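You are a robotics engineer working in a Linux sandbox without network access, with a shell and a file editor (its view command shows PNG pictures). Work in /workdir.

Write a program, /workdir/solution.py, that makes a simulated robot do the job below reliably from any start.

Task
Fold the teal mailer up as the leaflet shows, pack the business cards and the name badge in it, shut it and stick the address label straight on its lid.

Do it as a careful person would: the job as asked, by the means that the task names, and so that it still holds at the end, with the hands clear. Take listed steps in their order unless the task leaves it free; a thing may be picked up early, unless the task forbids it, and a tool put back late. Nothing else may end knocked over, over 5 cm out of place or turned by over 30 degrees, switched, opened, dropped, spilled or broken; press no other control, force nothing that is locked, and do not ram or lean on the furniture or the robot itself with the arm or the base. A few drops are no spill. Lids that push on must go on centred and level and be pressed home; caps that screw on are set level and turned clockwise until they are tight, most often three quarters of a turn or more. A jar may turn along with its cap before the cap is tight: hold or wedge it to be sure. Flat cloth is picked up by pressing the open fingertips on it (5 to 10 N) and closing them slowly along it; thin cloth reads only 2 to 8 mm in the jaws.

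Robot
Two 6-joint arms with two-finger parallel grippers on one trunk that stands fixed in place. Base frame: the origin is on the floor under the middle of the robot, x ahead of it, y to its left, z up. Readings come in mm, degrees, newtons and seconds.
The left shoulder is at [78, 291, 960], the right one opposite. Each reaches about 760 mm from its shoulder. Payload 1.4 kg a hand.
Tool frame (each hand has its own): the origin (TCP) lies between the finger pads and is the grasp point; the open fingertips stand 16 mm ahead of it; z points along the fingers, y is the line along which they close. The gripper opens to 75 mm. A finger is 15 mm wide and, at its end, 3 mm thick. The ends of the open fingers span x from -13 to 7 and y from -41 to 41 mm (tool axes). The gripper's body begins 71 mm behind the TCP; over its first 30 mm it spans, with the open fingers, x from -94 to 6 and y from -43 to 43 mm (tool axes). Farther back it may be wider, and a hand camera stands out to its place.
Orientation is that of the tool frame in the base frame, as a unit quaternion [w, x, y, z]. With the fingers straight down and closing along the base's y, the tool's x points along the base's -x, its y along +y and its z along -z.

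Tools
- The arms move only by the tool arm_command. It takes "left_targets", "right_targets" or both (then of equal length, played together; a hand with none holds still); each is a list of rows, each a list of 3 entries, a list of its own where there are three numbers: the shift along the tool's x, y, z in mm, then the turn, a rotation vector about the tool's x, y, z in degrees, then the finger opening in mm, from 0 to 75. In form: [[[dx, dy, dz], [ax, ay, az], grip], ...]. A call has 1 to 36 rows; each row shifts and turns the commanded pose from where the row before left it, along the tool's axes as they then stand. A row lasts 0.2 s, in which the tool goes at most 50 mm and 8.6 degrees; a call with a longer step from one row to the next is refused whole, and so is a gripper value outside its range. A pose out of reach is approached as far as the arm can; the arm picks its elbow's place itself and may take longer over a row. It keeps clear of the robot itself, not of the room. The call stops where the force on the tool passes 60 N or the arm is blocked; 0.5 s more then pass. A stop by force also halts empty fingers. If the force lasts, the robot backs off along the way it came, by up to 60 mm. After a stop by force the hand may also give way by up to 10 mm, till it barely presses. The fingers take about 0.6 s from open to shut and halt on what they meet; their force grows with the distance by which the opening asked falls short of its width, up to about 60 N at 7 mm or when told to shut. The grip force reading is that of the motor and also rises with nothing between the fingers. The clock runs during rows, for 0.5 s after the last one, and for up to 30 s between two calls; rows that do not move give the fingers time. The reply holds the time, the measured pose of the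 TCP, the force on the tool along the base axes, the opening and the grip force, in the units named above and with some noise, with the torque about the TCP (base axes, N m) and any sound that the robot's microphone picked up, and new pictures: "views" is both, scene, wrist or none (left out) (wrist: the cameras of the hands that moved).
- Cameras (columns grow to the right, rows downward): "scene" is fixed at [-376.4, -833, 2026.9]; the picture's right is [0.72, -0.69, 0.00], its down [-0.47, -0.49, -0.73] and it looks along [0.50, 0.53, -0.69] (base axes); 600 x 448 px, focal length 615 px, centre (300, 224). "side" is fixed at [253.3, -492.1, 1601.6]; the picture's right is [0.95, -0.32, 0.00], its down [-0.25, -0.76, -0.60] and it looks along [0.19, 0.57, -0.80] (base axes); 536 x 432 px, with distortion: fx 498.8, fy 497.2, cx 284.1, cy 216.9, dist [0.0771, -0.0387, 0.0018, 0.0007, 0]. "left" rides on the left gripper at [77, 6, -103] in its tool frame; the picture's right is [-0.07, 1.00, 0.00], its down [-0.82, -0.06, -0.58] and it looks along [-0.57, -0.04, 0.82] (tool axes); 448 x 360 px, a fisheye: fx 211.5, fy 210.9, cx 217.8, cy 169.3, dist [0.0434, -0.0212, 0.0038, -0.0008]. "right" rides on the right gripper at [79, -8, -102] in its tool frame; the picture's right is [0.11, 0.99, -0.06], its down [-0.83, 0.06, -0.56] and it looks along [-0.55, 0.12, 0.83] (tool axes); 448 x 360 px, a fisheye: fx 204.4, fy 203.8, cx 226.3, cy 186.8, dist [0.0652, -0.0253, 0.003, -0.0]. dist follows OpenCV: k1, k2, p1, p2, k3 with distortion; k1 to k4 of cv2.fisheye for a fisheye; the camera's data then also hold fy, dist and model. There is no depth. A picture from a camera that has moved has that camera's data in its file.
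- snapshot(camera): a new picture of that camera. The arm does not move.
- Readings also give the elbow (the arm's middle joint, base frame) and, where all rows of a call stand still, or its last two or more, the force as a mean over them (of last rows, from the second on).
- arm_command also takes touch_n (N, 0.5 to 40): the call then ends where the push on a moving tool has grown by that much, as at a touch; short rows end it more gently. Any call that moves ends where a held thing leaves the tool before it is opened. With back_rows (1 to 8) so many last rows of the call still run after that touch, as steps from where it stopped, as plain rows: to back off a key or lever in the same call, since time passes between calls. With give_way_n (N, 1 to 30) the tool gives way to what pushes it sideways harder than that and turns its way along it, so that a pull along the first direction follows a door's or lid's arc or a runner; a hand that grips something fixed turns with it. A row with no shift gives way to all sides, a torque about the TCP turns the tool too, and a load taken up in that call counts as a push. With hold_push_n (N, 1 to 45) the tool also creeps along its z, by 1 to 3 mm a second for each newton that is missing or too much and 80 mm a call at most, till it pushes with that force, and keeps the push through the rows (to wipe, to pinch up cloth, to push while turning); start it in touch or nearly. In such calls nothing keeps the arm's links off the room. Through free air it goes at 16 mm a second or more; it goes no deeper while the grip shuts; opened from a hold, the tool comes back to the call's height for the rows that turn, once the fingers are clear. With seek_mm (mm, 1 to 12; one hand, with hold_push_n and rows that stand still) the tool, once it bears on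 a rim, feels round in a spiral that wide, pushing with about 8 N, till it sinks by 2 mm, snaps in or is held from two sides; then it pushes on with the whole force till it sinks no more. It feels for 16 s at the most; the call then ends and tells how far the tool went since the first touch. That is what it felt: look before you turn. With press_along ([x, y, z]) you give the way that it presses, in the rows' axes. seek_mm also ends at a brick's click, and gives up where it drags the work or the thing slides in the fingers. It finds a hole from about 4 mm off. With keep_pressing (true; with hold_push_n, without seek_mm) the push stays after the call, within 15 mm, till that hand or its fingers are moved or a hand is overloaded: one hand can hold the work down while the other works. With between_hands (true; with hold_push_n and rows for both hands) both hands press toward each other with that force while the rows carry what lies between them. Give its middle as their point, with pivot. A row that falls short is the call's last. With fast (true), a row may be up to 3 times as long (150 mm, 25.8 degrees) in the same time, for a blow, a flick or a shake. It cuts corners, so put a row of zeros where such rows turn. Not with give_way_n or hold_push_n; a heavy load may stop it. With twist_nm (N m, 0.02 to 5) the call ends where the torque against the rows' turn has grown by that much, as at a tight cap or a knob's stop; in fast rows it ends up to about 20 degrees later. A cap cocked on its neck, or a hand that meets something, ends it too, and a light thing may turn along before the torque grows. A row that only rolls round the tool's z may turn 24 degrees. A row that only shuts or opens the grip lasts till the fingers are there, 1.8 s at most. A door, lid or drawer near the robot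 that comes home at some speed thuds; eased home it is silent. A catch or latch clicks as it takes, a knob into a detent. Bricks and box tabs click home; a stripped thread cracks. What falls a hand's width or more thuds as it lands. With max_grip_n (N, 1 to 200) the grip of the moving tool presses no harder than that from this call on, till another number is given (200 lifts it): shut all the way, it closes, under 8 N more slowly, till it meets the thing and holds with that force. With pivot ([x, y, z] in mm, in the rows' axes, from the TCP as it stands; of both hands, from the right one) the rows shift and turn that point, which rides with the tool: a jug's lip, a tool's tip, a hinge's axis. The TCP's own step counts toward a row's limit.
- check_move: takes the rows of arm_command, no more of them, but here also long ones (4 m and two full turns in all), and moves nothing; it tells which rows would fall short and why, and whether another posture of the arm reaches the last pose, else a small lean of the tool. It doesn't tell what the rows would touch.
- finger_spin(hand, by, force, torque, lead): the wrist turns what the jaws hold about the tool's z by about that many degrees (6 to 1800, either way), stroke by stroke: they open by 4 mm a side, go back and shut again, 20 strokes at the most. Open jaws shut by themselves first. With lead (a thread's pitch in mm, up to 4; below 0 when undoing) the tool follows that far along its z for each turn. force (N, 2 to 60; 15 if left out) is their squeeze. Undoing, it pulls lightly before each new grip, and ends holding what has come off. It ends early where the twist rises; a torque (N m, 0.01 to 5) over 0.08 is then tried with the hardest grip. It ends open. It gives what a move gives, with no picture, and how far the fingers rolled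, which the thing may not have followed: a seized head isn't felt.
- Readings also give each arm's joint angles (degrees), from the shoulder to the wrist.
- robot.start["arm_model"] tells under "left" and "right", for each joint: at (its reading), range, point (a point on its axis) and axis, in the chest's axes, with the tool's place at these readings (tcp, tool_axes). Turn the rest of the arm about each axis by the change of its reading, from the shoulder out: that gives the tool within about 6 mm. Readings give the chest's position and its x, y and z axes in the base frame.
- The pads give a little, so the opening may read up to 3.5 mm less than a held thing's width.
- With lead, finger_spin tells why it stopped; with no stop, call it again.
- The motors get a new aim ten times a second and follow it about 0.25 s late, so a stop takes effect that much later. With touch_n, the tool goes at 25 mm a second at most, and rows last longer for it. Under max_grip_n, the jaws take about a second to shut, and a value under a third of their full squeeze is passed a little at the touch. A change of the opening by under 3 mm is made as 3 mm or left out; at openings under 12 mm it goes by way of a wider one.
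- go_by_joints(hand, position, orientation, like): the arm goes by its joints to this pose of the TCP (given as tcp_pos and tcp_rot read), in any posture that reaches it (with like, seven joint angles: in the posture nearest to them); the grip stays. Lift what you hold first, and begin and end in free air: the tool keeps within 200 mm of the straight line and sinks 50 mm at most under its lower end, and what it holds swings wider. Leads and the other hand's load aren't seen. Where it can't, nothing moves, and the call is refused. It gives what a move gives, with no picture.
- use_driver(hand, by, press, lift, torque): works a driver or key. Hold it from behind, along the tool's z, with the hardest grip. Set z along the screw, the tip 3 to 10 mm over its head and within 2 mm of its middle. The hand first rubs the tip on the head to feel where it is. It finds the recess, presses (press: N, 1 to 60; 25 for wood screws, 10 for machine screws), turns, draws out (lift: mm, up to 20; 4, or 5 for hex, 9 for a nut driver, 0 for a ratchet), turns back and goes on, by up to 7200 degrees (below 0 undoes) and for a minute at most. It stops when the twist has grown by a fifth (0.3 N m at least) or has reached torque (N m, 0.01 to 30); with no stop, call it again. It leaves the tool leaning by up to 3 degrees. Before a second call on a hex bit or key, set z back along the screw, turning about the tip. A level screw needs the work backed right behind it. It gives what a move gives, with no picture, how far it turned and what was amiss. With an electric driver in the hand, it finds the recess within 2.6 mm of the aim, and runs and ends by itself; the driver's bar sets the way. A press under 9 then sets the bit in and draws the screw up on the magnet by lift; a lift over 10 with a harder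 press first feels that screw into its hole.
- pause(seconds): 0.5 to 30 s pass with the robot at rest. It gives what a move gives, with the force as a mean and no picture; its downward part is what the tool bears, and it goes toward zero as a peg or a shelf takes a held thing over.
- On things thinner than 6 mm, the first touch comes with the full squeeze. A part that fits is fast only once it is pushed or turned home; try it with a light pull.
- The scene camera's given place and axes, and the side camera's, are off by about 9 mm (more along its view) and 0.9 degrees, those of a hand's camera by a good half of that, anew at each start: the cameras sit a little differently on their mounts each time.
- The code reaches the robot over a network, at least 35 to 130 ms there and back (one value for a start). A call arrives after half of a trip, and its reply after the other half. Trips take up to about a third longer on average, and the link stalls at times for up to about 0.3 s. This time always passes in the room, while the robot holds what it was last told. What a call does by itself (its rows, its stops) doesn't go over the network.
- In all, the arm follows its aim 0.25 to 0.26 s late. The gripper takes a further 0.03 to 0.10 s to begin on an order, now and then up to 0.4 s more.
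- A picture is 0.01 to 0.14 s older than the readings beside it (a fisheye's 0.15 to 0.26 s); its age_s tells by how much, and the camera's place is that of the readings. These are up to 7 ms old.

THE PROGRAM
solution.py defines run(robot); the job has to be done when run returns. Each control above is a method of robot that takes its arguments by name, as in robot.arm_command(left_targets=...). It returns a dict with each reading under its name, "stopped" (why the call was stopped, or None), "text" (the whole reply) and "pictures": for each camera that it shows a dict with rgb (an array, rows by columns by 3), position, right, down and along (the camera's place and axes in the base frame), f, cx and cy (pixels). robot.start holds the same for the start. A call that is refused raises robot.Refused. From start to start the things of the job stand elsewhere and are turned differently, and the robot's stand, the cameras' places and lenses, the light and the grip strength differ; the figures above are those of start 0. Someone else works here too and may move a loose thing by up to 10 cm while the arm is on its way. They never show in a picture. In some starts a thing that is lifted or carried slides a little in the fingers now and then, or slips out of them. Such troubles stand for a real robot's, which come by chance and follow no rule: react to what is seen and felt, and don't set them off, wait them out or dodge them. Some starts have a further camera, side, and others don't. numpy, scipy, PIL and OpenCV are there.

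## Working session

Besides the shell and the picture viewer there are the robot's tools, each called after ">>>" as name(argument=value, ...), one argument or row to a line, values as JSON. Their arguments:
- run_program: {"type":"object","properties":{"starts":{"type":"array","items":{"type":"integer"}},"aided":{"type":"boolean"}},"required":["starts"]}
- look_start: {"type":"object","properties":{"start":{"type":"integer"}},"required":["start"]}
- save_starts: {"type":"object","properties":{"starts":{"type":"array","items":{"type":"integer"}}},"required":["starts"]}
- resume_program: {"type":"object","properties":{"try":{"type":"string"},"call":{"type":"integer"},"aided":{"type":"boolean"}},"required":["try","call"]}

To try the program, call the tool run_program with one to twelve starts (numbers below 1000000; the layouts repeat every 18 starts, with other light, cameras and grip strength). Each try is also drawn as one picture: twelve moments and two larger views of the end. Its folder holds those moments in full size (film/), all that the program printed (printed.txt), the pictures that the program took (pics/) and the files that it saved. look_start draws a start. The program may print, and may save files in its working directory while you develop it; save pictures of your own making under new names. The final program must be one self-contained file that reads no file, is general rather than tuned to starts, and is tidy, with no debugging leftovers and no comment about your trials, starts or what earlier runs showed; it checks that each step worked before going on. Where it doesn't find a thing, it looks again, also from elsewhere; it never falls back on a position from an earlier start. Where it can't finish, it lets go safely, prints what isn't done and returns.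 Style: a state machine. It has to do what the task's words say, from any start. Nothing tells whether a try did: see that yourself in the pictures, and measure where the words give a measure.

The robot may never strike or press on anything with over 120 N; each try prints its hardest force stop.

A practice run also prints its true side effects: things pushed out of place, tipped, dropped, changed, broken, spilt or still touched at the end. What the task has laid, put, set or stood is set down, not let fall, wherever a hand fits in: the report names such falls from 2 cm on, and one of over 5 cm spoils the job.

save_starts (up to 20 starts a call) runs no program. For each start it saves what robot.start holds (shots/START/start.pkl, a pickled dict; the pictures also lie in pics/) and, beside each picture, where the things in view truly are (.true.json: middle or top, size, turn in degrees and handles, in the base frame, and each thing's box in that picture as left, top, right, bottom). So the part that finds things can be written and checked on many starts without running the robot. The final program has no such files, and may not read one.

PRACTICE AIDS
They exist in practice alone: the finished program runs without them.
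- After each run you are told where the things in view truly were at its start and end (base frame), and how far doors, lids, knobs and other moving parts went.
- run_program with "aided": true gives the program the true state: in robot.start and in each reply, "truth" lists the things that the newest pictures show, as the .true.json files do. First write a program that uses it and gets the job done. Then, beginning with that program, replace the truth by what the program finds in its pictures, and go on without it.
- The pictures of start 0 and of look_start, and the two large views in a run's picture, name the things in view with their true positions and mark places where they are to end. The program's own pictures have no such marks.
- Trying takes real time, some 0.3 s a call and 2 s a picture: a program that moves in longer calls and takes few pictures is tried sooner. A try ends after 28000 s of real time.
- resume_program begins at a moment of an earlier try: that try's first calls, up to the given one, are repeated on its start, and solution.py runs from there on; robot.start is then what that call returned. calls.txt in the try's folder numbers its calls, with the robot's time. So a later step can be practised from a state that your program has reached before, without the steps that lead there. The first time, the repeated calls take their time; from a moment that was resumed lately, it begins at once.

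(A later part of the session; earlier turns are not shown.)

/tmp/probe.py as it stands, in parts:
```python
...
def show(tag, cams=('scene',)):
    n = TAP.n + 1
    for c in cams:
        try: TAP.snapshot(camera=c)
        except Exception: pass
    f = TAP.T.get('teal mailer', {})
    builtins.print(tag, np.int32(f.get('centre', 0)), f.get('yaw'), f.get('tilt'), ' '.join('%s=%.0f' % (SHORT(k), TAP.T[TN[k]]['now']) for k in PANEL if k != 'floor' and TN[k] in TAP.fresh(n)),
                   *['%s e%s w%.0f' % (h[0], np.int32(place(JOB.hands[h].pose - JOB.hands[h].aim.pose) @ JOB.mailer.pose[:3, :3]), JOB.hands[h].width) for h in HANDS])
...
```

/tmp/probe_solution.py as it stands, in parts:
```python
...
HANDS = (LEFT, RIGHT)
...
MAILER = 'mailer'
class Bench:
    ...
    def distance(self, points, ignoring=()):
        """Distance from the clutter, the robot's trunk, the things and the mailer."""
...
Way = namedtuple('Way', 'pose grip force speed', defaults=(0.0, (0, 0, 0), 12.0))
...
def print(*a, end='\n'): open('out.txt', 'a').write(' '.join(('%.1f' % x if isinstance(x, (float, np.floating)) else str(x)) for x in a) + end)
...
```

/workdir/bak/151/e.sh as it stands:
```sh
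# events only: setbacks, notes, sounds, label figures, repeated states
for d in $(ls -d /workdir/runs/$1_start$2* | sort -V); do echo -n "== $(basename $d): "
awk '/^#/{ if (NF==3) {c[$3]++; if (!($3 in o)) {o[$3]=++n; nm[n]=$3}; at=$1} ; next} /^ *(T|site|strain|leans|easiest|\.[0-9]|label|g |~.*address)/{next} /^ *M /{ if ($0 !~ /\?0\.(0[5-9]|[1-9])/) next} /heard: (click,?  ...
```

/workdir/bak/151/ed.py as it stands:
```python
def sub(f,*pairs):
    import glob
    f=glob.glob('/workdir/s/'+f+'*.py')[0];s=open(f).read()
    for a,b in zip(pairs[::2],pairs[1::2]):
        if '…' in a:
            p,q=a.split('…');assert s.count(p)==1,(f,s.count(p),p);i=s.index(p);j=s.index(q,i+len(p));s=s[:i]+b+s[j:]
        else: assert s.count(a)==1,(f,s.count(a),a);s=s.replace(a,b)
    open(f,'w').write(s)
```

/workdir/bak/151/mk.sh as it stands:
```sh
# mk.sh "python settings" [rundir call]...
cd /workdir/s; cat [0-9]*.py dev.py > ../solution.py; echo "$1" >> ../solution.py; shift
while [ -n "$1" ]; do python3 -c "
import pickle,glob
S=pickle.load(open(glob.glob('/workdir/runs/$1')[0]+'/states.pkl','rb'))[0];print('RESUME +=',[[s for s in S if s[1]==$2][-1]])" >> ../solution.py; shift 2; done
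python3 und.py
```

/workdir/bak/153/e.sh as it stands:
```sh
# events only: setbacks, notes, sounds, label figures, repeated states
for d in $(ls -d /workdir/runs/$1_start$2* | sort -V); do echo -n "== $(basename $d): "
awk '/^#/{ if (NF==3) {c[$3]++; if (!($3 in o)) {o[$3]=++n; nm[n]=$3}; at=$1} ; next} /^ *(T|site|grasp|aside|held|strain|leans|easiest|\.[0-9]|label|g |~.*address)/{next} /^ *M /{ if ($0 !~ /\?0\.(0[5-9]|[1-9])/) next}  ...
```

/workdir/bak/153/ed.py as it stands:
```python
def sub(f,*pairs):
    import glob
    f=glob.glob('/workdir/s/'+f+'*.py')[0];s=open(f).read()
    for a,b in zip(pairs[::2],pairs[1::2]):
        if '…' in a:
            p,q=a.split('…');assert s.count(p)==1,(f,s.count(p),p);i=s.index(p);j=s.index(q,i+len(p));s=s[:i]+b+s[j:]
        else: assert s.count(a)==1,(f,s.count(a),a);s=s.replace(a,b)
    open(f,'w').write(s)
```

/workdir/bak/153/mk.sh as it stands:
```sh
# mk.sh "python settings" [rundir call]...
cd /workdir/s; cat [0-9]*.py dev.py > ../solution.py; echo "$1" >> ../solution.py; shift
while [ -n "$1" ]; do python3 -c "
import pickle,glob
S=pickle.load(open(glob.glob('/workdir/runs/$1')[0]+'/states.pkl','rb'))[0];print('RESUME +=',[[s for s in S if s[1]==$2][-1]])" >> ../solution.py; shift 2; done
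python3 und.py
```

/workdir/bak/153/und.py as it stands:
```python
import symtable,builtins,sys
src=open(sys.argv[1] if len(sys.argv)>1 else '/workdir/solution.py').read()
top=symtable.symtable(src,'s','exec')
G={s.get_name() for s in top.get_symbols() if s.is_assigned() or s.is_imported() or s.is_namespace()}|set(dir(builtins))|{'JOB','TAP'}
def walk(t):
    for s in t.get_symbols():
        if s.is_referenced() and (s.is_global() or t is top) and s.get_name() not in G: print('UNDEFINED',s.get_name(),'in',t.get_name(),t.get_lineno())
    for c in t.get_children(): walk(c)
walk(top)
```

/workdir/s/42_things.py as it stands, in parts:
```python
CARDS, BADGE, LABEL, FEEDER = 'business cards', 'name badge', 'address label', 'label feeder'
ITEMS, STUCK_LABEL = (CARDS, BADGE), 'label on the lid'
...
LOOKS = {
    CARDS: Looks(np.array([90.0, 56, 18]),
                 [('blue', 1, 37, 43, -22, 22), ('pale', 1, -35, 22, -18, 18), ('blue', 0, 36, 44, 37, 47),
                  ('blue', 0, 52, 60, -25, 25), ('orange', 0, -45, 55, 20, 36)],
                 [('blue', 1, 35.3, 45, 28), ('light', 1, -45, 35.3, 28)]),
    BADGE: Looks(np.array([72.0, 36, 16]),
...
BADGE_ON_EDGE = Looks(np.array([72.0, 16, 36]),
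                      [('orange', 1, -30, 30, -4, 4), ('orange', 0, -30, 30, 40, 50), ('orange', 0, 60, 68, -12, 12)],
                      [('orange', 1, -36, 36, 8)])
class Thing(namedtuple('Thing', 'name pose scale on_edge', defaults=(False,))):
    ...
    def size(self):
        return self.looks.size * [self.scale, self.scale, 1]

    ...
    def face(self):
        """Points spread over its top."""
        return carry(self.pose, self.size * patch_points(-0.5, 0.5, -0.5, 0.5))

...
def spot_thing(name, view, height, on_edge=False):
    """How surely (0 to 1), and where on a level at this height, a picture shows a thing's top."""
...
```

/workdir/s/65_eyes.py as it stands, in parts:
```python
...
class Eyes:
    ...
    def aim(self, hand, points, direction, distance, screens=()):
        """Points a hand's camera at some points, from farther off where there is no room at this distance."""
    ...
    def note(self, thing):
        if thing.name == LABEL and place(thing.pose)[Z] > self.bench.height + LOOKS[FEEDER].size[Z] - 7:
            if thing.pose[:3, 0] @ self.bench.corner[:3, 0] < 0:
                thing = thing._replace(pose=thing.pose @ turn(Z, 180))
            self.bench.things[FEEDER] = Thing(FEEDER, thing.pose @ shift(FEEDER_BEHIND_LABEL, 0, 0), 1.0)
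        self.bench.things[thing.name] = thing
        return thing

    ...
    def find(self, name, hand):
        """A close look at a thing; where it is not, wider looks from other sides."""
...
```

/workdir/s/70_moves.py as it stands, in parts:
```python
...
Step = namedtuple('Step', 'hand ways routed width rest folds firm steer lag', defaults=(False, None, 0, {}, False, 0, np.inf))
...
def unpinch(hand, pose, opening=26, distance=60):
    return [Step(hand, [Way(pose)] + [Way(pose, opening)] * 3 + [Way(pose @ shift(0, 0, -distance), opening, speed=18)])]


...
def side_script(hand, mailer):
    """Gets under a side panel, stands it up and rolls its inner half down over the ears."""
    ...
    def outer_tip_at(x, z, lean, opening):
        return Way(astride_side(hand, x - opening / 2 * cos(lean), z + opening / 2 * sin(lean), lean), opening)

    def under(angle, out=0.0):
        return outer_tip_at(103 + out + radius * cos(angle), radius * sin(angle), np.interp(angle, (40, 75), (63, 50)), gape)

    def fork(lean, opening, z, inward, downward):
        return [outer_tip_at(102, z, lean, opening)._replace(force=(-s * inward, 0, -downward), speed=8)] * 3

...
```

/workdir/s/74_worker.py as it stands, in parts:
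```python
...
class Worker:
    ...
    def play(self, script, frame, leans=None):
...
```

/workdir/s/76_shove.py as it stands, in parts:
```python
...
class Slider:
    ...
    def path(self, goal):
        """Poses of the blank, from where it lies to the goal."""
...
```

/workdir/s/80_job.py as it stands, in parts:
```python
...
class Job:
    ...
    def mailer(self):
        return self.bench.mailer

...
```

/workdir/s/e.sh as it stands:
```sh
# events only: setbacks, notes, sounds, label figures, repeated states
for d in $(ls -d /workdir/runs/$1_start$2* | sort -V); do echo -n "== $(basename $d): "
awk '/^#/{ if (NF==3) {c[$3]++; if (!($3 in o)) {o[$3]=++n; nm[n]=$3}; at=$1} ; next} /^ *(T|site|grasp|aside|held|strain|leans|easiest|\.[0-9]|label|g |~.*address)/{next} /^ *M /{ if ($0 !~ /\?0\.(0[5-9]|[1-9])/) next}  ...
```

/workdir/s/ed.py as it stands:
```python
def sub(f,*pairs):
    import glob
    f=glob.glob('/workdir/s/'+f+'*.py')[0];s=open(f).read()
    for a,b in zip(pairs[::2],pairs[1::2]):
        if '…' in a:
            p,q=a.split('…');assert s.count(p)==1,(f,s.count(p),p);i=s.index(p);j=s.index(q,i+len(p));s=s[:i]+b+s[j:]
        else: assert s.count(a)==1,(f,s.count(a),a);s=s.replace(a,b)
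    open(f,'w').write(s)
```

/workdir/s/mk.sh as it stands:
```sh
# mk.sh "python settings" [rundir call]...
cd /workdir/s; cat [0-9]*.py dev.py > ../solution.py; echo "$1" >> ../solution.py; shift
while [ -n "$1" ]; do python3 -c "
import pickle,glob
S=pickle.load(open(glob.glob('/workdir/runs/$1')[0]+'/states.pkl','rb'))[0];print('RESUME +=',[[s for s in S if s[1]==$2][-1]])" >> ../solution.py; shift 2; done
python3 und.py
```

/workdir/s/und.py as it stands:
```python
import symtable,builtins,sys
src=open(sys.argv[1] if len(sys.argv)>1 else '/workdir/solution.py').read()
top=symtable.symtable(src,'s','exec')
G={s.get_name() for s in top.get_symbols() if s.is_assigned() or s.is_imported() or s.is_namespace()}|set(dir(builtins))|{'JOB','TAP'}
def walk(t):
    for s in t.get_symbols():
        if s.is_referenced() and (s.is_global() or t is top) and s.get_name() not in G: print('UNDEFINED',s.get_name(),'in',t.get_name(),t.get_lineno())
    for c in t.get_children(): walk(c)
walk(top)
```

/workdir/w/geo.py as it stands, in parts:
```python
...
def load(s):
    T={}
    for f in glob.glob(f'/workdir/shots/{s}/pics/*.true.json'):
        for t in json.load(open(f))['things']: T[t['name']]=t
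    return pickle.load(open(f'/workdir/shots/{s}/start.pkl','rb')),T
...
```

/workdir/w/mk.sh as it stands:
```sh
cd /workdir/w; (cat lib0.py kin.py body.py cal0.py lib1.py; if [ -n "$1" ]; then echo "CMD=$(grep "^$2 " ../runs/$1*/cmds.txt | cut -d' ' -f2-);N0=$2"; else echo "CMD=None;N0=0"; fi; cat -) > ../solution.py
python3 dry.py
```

```bash
cd /workdir/s && cat > /tmp/e.py <<'E'
import sys; sys.path.insert(0,'/workdir/s')
from ed import sub
sub('65_', '''            top, least = top + BADGE_ON_EDGE…        return self.note(thing) if score''', '''            top += BADGE_ON_EDGE.size[Z] - LOOKS[BADGE].size[Z]
            score, thing = max((spot_thing(name, view, top, True) for view in views), key=lambda find: find[0])
            stands_free = self.bench.distance(thing.face(), (MAILER,) + ITEMS).min() > 10
            least = SURE_ON_EDGE if stands_free else SURE_IN_CLUTTER
''', '''SURE_OF_PLAIN = 0.5                             # and of one that shows no print
''', '''SURE_ON_EDGE, SURE_IN_CLUTTER = 0.5, 0.92       # and of a badge on its edge, which other orange things resemble
''')
E
python3 /tmp/e.py && sh mk.sh "VERBOSE=0"
```

```text
(no output)
```

>>> resume_program(
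  try="154_start720001",
  call=184,
)

```text
start 720001: the program ran to its end; ended at 338 s after 0 calls; force stops 0; side effects: none; picture: runs/164_start720001/film.png
truly, at the start (base frame, mm): teal mailer middle [407.0, -38.0, 754.0], turned -111.0 degrees; business cards middle [647.0, -264.0, 762.0], turned 76.0 degrees; teal mailer inside top [411.0, -40.0, 755.0], turned -111.0 degrees; name badge middle [434.0, -304.0, 761.0], turned 25.0 degrees; address label middle [601.0, 254.0, 828.0], turned -121.0 degrees; teal mailer front wall middle [329.0, -8.0, 754.0], turned to 0.0 degrees (shut 90.0, open 0.0); teal mailer right inner wall middle [338.0, -217.0, 754.0], turned to 0.0 degrees (shut 90.0, open 0.0); teal mailer right wall top middle [349.0, -189.0, 754.0], turned to 0.0 degrees (shut 90.0, open 0.0); teal mailer left front ear middle [374.0, 106.0, 754.0], turned to -0.0 degrees (shut 90.0, open 0.0); teal mailer right outer wall middle [360.0, -159.0, 754.0], turned to 0.0 degrees (shut 90.0, open 0.0); teal mailer right front ear middle [286.0, -123.0, 754.0], turned to -0.0 degrees (shut 90.0, open 0.0); teal mailer right back ear middle [440.0, -182.0, 754.0], turned to 0.0 degrees (shut 90.0, open 0.0); teal mailer left outer wall middle [454.0, 83.0, 754.0], turned to 0.0 degrees (shut 90.0, open 0.0); teal mailer left wall top middle [465.0, 112.0, 754.0], turned to 0.0 degrees (shut 90.0, open 0.0); teal mailer left inner wall middle [476.0, 141.0, 754.0], turned to 0.0 degrees (shut 90.0, open 0.0); teal mailer right lid wing middle [523.0, -205.0, 754.0], turned to 0.0 degrees (shut 90.0, open 0.0)
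truly, at the end (base frame, mm): teal mailer middle [368.0, 6.0, 754.0], turned -102.0 degrees; business cards middle [521.0, -396.0, 762.0], turned -11.0 degrees; teal mailer inside top [372.0, 5.0, 755.0], turned -102.0 degrees; name badge middle [411.0, -204.0, 771.0], turned 21.0 degrees; address label middle [601.0, 254.0, 828.0], turned -121.0 degrees; teal mailer right back ear middle [423.0, -131.0, 754.0], turned to 0.0 degrees (shut 90.0, open 0.0); teal mailer left wall top middle [401.0, 163.0, 754.0], turned to 0.3 degrees (shut 90.0, open 0.0); teal mailer left inner wall middle [408.0, 194.0, 754.0], turned to -0.0 degrees (shut 90.0, open 0.0); teal mailer right inner wall middle [328.0, -182.0, 754.0], turned to -0.0 degrees (shut 90.0, open 0.0); teal mailer left outer wall middle [395.0, 133.0, 754.0], turned to -0.0 degrees (shut 90.0, open 0.0); teal mailer left back ear middle [474.0, 108.0, 754.0], turned to 0.0 degrees (shut 90.0, open 0.0); teal mailer right wall top middle [334.0, -152.0, 754.0], turned to -0.0 degrees (shut 90.0, open 0.0); teal mailer right lid wing middle [508.0, -141.0, 754.0], turned to 0.0 degrees (shut 90.0, open 0.0); teal mailer right outer wall middle [340.0, -121.0, 754.0], turned to -0.0 degrees (shut 90.0, open 0.0); teal mailer left front ear middle [313.0, 143.0, 754.0], turned to 0.0 degrees (shut 90.0, open 0.0); teal mailer left lid wing middle [556.0, 82.0, 754.0], turned to 0.0 degrees (shut 90.0, open 0.0)
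truly, parts that move: teal mailer front wall turns from 90 (shut) to 0 (open) degrees: 0 at the start, 0 to 0.1 on the way, 0.1 at the end; teal mailer right inner wall turns from 90 (shut) to 0 (open) degrees: 0 at the start, 0 to 0 on the way, -0 at the end; teal mailer right wall top turns from 90 (shut) to 0 (open) degrees: 0 at the start, 0 to 0 on the way, -0 at the end; teal mailer left front ear turns from 90 (shut) to 0 (open) degrees: -0 at the start, -0 to -0 on the way, 0 at the end; teal mailer right outer wall turns from 90 (shut) to 0 (open) degrees: 0 at the start, 0 to 0 on the way, -0 at the end; teal mailer right front ear turns from 90 (shut) to 0 (open) degrees: -0 at the start, -0 to -0 on the way, -0 at the end; teal mailer right back ear turns from 90 (shut) to 0 (open) degrees: 0 at the start, 0 to 0 on the way, 0 at the end; teal mailer left outer wall turns from 90 (shut) to 0 (open) degrees: 0 at the start, 0 to 0 on the way, -0 at the end
```

```bash
cd /workdir/s && tail -3 ../runs/164_start720001/out.txt | cut -c1-120; sh mk.sh "VERBOSE=0
_run = run
def run(robot):
    start = dict(robot.pause(seconds=0.5)); start['pictures'] = {h: robot.snapshot(camera=h)['pictures'][h] for h in HANDS}
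    robot.start = start; _run(robot)"
```

```text
KeyError: 'right'

#0 t338 real 0 cpu 0 MB 125
```

>>> resume_program(
  try="154_start720001",
  call=184,
)

```text
start 720001: the program ran to its end; ended at 1811 s after 622 calls; force stops 0; side effects: none; picture: runs/165_start720001/film.png
truly, at the start (base frame, mm): teal mailer middle [407.0, -38.0, 754.0], turned -111.0 degrees; business cards middle [647.0, -264.0, 762.0], turned 76.0 degrees; teal mailer inside top [411.0, -40.0, 755.0], turned -111.0 degrees; name badge middle [434.0, -304.0, 761.0], turned 25.0 degrees; address label middle [601.0, 254.0, 828.0], turned -121.0 degrees; teal mailer front wall middle [329.0, -8.0, 754.0], turned to 0.0 degrees (shut 90.0, open 0.0); teal mailer right inner wall middle [338.0, -217.0, 754.0], turned to 0.0 degrees (shut 90.0, open 0.0); teal mailer right wall top middle [349.0, -189.0, 754.0], turned to 0.0 degrees (shut 90.0, open 0.0); teal mailer left front ear middle [374.0, 106.0, 754.0], turned to -0.0 degrees (shut 90.0, open 0.0); teal mailer right outer wall middle [360.0, -159.0, 754.0], turned to 0.0 degrees (shut 90.0, open 0.0); teal mailer right front ear middle [286.0, -123.0, 754.0], turned to -0.0 degrees (shut 90.0, open 0.0); teal mailer right back ear middle [440.0, -182.0, 754.0], turned to 0.0 degrees (shut 90.0, open 0.0); teal mailer left outer wall middle [454.0, 83.0, 754.0], turned to 0.0 degrees (shut 90.0, open 0.0); teal mailer left wall top middle [465.0, 112.0, 754.0], turned to 0.0 degrees (shut 90.0, open 0.0); teal mailer left inner wall middle [476.0, 141.0, 754.0], turned to 0.0 degrees (shut 90.0, open 0.0); teal mailer right lid wing middle [523.0, -205.0, 754.0], turned to 0.0 degrees (shut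 90.0, open 0.0)
truly, at the end (base frame, mm): teal mailer middle [485.0, -70.0, 754.0], turned -93.0 degrees; business cards middle [490.0, -105.0, 764.0], turned -5.0 degrees; name badge middle [501.0, -32.0, 773.0], turned -5.0 degrees; address label middle [481.0, -89.0, 811.0], turned -92.0 degrees; name slat middle [347.0, -552.0, 770.0], turned -97.0 degrees; name slat middle [384.0, -556.0, 770.0], turned -97.0 degrees; name slat middle [422.0, -561.0, 770.0], turned -97.0 degrees; teal mailer right wall top middle [480.0, -168.0, 812.0], turned to 87.0 degrees (shut 90.0, open 0.0); slat holder middle [441.0, -563.0, 760.0], turned -97.0 degrees; name slat middle [460.0, -566.0, 770.0], turned -97.0 degrees; teal mailer right front ear middle [449.0, -167.0, 781.0], turned to 89.5 degrees (shut 90.0, open 0.0); teal mailer right outer wall middle [480.0, -171.0, 783.0], turned to 89.6 degrees (shut 90.0, open 0.0); teal mailer right inner wall middle [480.0, -166.0, 783.0], turned to 92.8 degrees (shut 90.0, open 0.0); teal mailer right lid wing middle [480.0, -157.0, 788.0], turned to 103.0 degrees (shut 90.0, open 0.0); name slat middle [498.0, -570.0, 770.0], turned -97.0 degrees; teal mailer right back ear middle [510.0, -170.0, 781.0], turned to 89.5 degrees (shut 90.0, open 0.0)
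truly, parts that move: teal mailer front wall turns from 90 (shut) to 0 (open) degrees: 0 at the start, 0 to 146.1 on the way, 89.6 at the end; teal mailer right inner wall turns from 90 (shut) to 0 (open) degrees: 0 at the start, 0 to 108.1 on the way, 92.8 at the end; teal mailer right wall top turns from 90 (shut) to 0 (open) degrees: 0 at the start, 0 to 102.9 on the way, 87 at the end; teal mailer left front ear turns from 90 (shut) to 0 (open) degrees: -0 at the start, -19.5 to 145.2 on the way, 89.5 at the end; teal mailer right outer wall turns from 90 (shut) to 0 (open) degrees: 0 at the start, 0 to 90.5 on the way, 89.6 at the end; teal mailer right front ear turns from 90 (shut) to 0 (open) degrees: -0 at the start, -8.1 to 151 on the way, 89.5 at the end; teal mailer right back ear turns from 90 (shut) to 0 (open) degrees: 0 at the start, -14 to 154.1 on the way, 89.5 at the end; teal mailer left outer wall turns from 90 (shut) to 0 (open) degrees: 0 at the start, 0 to 90.5 on the way, 89.6 at the end
```

```bash
cd /workdir/s && sh e.sh 165 "" 1500
```

```text
== 165_start720001: rake 1.9 [ 516.9 -395.9  771.2] -82.1 -57.0|gape 61.3 58.6|askew 1.9 [17.3 -3.9 59.7]| sur1 out2 fro2 bac3 ear3 sid4 pac6 ite1 win3 fla2 shu2 lid1 lab2 lab1 lab1 ins1
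```

```bash
cd /workdir && grep -A4 "^#290 t682 fold_sides" runs/152_start275/out.txt | tr -s ' \n' ' '; cat > /tmp/x1.py <<'E'
def experiment(other, hand):
    H = JOB.hands; F = JOB.mailer.pose
    for h in HANDS: H[h].aim = H[h].aim._replace(grip=0)
    script = side_script(hand, JOB.mailer)
    step = [s for s in script if s.folds][0]; W = step.ways
    for a, b in ((0, 5), (5, 8), (8, 11), (11, 14), (14, 17), (17, 20)):
        JOB.worker.play([Step(hand, W[a:b])], F, {hand: LEAN}); show(b, ('scene', hand))
LEAN = 0
E
python3 /tmp/probe.py /tmp/x1.py 152_start275 299; python3 - <<'E'
import pickle
for n,name,k,r,j in pickle.load(open('/workdir/runs/152_start275/log.pkl','rb'))[296:302]: print(n,[(a[0],len(b)) for a,b in k.items() if 'targets' in a],end=' ')
E
```

```text
#290 t682 fold_sides site 0 False 1.2 [1] 2 strain 1.2 leans {'l': 0, 'r': 0} fold_sides: the right hand does not hold what it should 296 [('r', 1)] 297 [('l', 10)] 298 [('r', 6)] 299 [('l', 10)] 300 [('r', 36)] 301 [('r', 2)] 
```

>>> resume_program(
  try="152_start275",
  call=299,
  aided=true,
)

```text
start 275: the program ran to its end; ended at 716 s after 18 calls; force stops 0; side effects: post box front is still touched; post box right inner is still touched; picture: runs/166_start275/film.png
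truly, at the start (base frame, mm): teal mailer middle [428.0, 38.0, 754.0], turned -95.0 degrees; business cards middle [471.0, -292.0, 762.0], turned 172.0 degrees; teal mailer inside top [432.0, 38.0, 755.0], turned -95.0 degrees; name badge middle [328.0, -326.0, 761.0], turned 157.0 degrees; address label middle [622.0, 307.0, 828.0], turned -91.0 degrees; teal mailer left front ear middle [358.0, 168.0, 754.0], turned to -0.0 degrees (shut 90.0, open 0.0); teal mailer right front ear middle [334.0, -76.0, 754.0], turned to -0.0 degrees (shut 90.0, open 0.0); teal mailer front wall middle [345.0, 46.0, 754.0], turned to 0.0 degrees (shut 90.0, open 0.0); teal mailer right inner wall middle [410.0, -153.0, 754.0], turned to 0.0 degrees (shut 90.0, open 0.0); teal mailer right wall top middle [413.0, -122.0, 754.0], turned to 0.0 degrees (shut 90.0, open 0.0); teal mailer right outer wall middle [416.0, -91.0, 754.0], turned to 0.0 degrees (shut 90.0, open 0.0); teal mailer left outer wall middle [440.0, 168.0, 754.0], turned to 0.0 degrees (shut 90.0, open 0.0); teal mailer left wall top middle [443.0, 199.0, 754.0], turned to 0.0 degrees (shut 90.0, open 0.0); teal mailer left inner wall middle [446.0, 229.0, 754.0], turned to 0.0 degrees (shut 90.0, open 0.0); teal mailer right back ear middle [498.0, -92.0, 754.0], turned to 0.0 degrees (shut 90.0, open 0.0); teal mailer left back ear middle [522.0, 152.0, 754.0], turned to 0.0 degrees (shut 90.0, open 0.0)
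truly, at the end (base frame, mm): teal mailer middle [441.0, 7.0, 754.0], turned -87.0 degrees; business cards middle [471.0, -292.0, 762.0], turned 172.0 degrees; teal mailer inside top [445.0, 7.0, 755.0], turned -87.0 degrees; name badge middle [328.0, -326.0, 761.0], turned 157.0 degrees; address label middle [622.0, 307.0, 828.0], turned -91.0 degrees; teal mailer right inner wall middle [444.0, -64.0, 804.0], turned to 11.6 degrees (shut 90.0, open 0.0); teal mailer right wall top middle [446.0, -94.0, 812.0], turned to 96.6 degrees (shut 90.0, open 0.0); teal mailer left front ear middle [404.0, 106.0, 782.0], turned to 83.2 degrees (shut 90.0, open 0.0); teal mailer right outer wall middle [446.0, -95.0, 783.0], turned to 88.0 degrees (shut 90.0, open 0.0); teal mailer right back ear middle [479.0, -90.0, 783.0], turned to 89.2 degrees (shut 90.0, open 0.0); teal mailer right front ear middle [413.0, -93.0, 782.0], turned to 89.3 degrees (shut 90.0, open 0.0); teal mailer front wall middle [385.0, 4.0, 783.0], turned to 87.5 degrees (shut 90.0, open 0.0); teal mailer right lid wing middle [500.0, -105.0, 867.0], turned to 0.5 degrees (shut 90.0, open 0.0); teal mailer left outer wall middle [435.0, 136.0, 754.0], turned to 0.8 degrees (shut 90.0, open 0.0); teal mailer left back ear middle [470.0, 106.0, 783.0], turned to 90.7 degrees (shut 90.0, open 0.0); teal mailer lid middle [495.0, 9.0, 865.0], turned to 11.4 degrees (shut 90.0, open 0.0)
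truly, parts that move: teal mailer left front ear turns from 90 (shut) to 0 (open) degrees: -0 at the start, -14.4 to 140 on the way, 83.2 at the end; teal mailer right front ear turns from 90 (shut) to 0 (open) degrees: -0 at the start, -1.1 to 149.8 on the way, 89.3 at the end; teal mailer front wall turns from 90 (shut) to 0 (open) degrees: 0 at the start, 0 to 144.9 on the way, 87.5 at the end; teal mailer right inner wall turns from 90 (shut) to 0 (open) degrees: 0 at the start, -0.1 to 11.6 on the way, 11.6 at the end; teal mailer right wall top turns from 90 (shut) to 0 (open) degrees: 0 at the start, 0 to 96.6 on the way, 96.6 at the end; teal mailer right outer wall turns from 90 (shut) to 0 (open) degrees: 0 at the start, 0 to 90.6 on the way, 88 at the end; teal mailer left outer wall turns from 90 (shut) to 0 (open) degrees: 0 at the start, 0 to 5.1 on the way, 0.8 at the end; teal mailer left wall top turns from 90 (shut) to 0 (open) degrees: 0 at the start, -0.2 to 2.2 on the way, 1.3 at the end
5 [432   1 754] -90.0 0 fr=88 lfe=83 lbe=91 lo=1 lt=1 rfe=89 rbe=93 rw=0 ro=87 rt=6 ri=6 l e[ 0  0 -2] w1 r e[1 1 1] w0
8 [435   5 754] -88.0 0 fr=88 LID=11 lfe=83 lbe=91 lo=1 rfe=96 rbe=93 rw=0 ro=91 rt=27 ri=11 l e[-2  1 -2] w1 r e[-3  8 19] w50
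11 [436   6 754] -88.0 0 fr=88 LID=11 lfe=83 lbe=91 lo=1 rfe=98 rbe=93 rw=0 ro=91 rt=57 ri=6 l e[-2  1 -2] w1 r e[-7  9 19] w50
14 [439   6 754] -87.0 0 fr=88 LID=11 lfe=83 lbe=91 lo=1 rfe=95 rbe=93 rw=0 ro=90 rt=78 ri=5 l e[-3  4 -2] w1 r e[-10  13  23] w50
17 [441   7 754] -87.0 0 fr=87 LID=11 lfe=83 lbe=91 lo=1 rfe=97 rbe=93 rw=0 ro=91 rt=84 ri=4 l e[-3  5 -2] w1 r e[-12  28  34] w38
20 [441   7 754] -87.0 0 fr=88 LID=11 lfe=83 lbe=91 lo=1 rfe=89 rbe=89 rw=0 ro=88 rt=96 ri=12 l e[-3  5 -2] w1 r e[-18  27  31] w25
```

```bash
cd /workdir && cat > /tmp/e.py <<'E'
import sys; sys.path.insert(0,'/workdir/s')
from ed import sub
sub('70_', '''        Step(hand, [under(a) for a in np.linspace(start, 90, 5)] + fork(50…    ] + unpinch(other, upright)''',
'''        Step(hand, [under(a) for a in np.linspace(start, 90, 5)] + [past_crease] * 3 + fork(50, 50, 45, 0.5, 0) + fork(25, 50, 45, 0.5, 0.8)
             + fork(5, 48, 40, 0.3, 1.3) + fork(0, 38, 28, 0.3, 1.3) + fork(0, 25, 29, 0, 0.6), lag=24,
             folds={f'{hand} outer': 90, f'{hand} top': 87, f'{hand} inner': 93})
''', '''    return steps + [
        Step(other, [Way(upright, speed=6)''', '''    past_crease = outer_tip_at(112, 44, 50, 50)._replace(speed=8)       # wide of the wall's top, where the fingertip would catch
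    return steps + [
        Step(other, [Way(upright, speed=6)''')
E
python3 /tmp/e.py; cat > /tmp/x1.py <<'E'
def experiment(other, hand):
    H = JOB.hands; F = JOB.mailer.pose
    for h in HANDS: H[h].aim = H[h].aim._replace(grip=0)
    script = side_script(hand, JOB.mailer)
    step = [s for s in script if s.folds][0]; W = step.ways
    for a, b in ((0, 8), (8, 11), (11, 14), (14, 17), (17, 23)):
        JOB.worker.play([Step(hand, W[a:b])], F, {hand: 0}); show(b, ('scene', hand))
E
python3 /tmp/probe.py /tmp/x1.py 152_start275 299
```

```text
(no output)
```

>>> resume_program(
  try="152_start275",
  call=299,
  aided=true,
)

```text
start 275: the program ran to its end; ended at 716 s after 15 calls; force stops 0; side effects: post box front is still touched; post box right side is still touched; post box right inner is still touched; picture: runs/167_start275/film.png
truly, at the start (base frame, mm): teal mailer middle [428.0, 38.0, 754.0], turned -95.0 degrees; business cards middle [471.0, -292.0, 762.0], turned 172.0 degrees; teal mailer inside top [432.0, 38.0, 755.0], turned -95.0 degrees; name badge middle [328.0, -326.0, 761.0], turned 157.0 degrees; address label middle [622.0, 307.0, 828.0], turned -91.0 degrees; teal mailer left front ear middle [358.0, 168.0, 754.0], turned to -0.0 degrees (shut 90.0, open 0.0); teal mailer right front ear middle [334.0, -76.0, 754.0], turned to -0.0 degrees (shut 90.0, open 0.0); teal mailer front wall middle [345.0, 46.0, 754.0], turned to 0.0 degrees (shut 90.0, open 0.0); teal mailer right inner wall middle [410.0, -153.0, 754.0], turned to 0.0 degrees (shut 90.0, open 0.0); teal mailer right wall top middle [413.0, -122.0, 754.0], turned to 0.0 degrees (shut 90.0, open 0.0); teal mailer right outer wall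 middle [416.0, -91.0, 754.0], turned to 0.0 degrees (shut 90.0, open 0.0); teal mailer left outer wall middle [440.0, 168.0, 754.0], turned to 0.0 degrees (shut 90.0, open 0.0); teal mailer left wall top middle [443.0, 199.0, 754.0], turned to 0.0 degrees (shut 90.0, open 0.0); teal mailer left inner wall middle [446.0, 229.0, 754.0], turned to 0.0 degrees (shut 90.0, open 0.0); teal mailer right back ear middle [498.0, -92.0, 754.0], turned to 0.0 degrees (shut 90.0, open 0.0); teal mailer left back ear middle [522.0, 152.0, 754.0], turned to 0.0 degrees (shut 90.0, open 0.0)
truly, at the end (base frame, mm): teal mailer middle [432.0, 2.0, 754.0], turned -89.0 degrees; business cards middle [471.0, -292.0, 762.0], turned 172.0 degrees; teal mailer inside top [436.0, 2.0, 755.0], turned -89.0 degrees; name badge middle [328.0, -326.0, 761.0], turned 157.0 degrees; address label middle [622.0, 307.0, 828.0], turned -91.0 degrees; teal mailer right inner wall middle [433.0, -80.0, 786.0], turned to 47.9 degrees (shut 90.0, open 0.0); teal mailer right outer wall middle [433.0, -98.0, 783.0], turned to 90.4 degrees (shut 90.0, open 0.0); teal mailer right wall top middle [433.0, -96.0, 811.0], turned to 103.0 degrees (shut 90.0, open 0.0); teal mailer right front ear middle [402.0, -96.0, 782.0], turned to 90.1 degrees (shut 90.0, open 0.0); teal mailer right back ear middle [466.0, -96.0, 783.0], turned to 90.5 degrees (shut 90.0, open 0.0); teal mailer left front ear middle [400.0, 103.0, 782.0], turned to 83.2 degrees (shut 90.0, open 0.0); teal mailer front wall middle [377.0, 2.0, 783.0], turned to 88.5 degrees (shut 90.0, open 0.0); teal mailer left back ear middle [464.0, 101.0, 783.0], turned to 90.7 degrees (shut 90.0, open 0.0); teal mailer left outer wall middle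 [431.0, 132.0, 754.0], turned to 0.8 degrees (shut 90.0, open 0.0); teal mailer right lid wing middle [484.0, -111.0, 867.0], turned to 0.5 degrees (shut 90.0, open 0.0); teal mailer back wall middle [489.0, 3.0, 783.0], turned to 86.4 degrees (shut 90.0, open 0.0)
truly, parts that move: teal mailer left front ear turns from 90 (shut) to 0 (open) degrees: -0 at the start, -0 to 83.2 on the way, 83.2 at the end; teal mailer right front ear turns from 90 (shut) to 0 (open) degrees: -0 at the start, -0 to 92.6 on the way, 90.1 at the end; teal mailer front wall turns from 90 (shut) to 0 (open) degrees: 0 at the start, 0 to 88.6 on the way, 88.5 at the end; teal mailer right inner wall turns from 90 (shut) to 0 (open) degrees: 0 at the start, 0 to 47.9 on the way, 47.9 at the end; teal mailer right wall top turns from 90 (shut) to 0 (open) degrees: 0 at the start, 0 to 103 on the way, 103 at the end; teal mailer right outer wall turns from 90 (shut) to 0 (open) degrees: 0 at the start, 0 to 90.5 on the way, 90.4 at the end; teal mailer left outer wall turns from 90 (shut) to 0 (open) degrees: 0 at the start, 0 to 0.8 on the way, 0.8 at the end; teal mailer left wall top turns from 90 (shut) to 0 (open) degrees: 0 at the start, 0 to 1.3 on the way, 1.3 at the end
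8 [432   1 754] -90.0 0 fr=88 lfe=83 lbe=91 lo=1 lt=1 rfe=90 rbe=93 rw=0 ro=90 rt=27 ri=15 l e[ 0  0 -2] w1 r e[-3  5 10] w50
11 [432   1 754] -90.0 0 fr=88 lfe=83 lbe=91 lo=1 lt=1 rfe=91 rbe=93 rw=0 ro=90 rt=35 ri=14 l e[ 0  0 -2] w1 r e[1 4 6] w50
14 [432   2 754] -90.0 0 fr=88 ba=84 lfe=83 lbe=91 lo=1 rfe=93 rbe=93 rw=0 ro=90 rt=71 ri=12 l e[-1  0 -2] w1 r e[2 4 3] w50
17 [432   2 754] -90.0 0 fr=88 ba=86 lfe=83 lbe=91 lo=1 rfe=90 rbe=91 rw=0 ro=90 rt=102 ri=12 l e[-1  0 -2] w1 r e[0 0 0] w47
23 [432   2 754] -89.0 0 fr=88 ba=86 lfe=83 lbe=91 lo=1 rfe=90 rbe=90 rw=0 ro=90 rt=103 ri=48 l e[-1  0 -2] w1 r e[0 2 0] w25
```

```bash
cd /workdir && cat > /tmp/e.py <<'E'
import sys; sys.path.insert(0,'/workdir/s')
from ed import sub
sub('70_', "+ [past_crease] * 3 +", "+ past_crease +",
"    past_crease = outer_tip_at(112, 44, 50, 50)._replace(speed=8)       # wide of the wall's top, where the fingertip would catch\n",
"    # The outer fingertip comes down wide of the wall's top crease, on which it would catch.\n    past_crease = [] if curled else [outer_tip_at(112, 42, 50, 50)._replace(speed=8)] * 3\n")
E
python3 /tmp/e.py; cd s; sh mk.sh "VERBOSE=0"; mkdir -p ../bak/168; cp [0-9]*.py ../bak/168
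```

```text
(no output)
```

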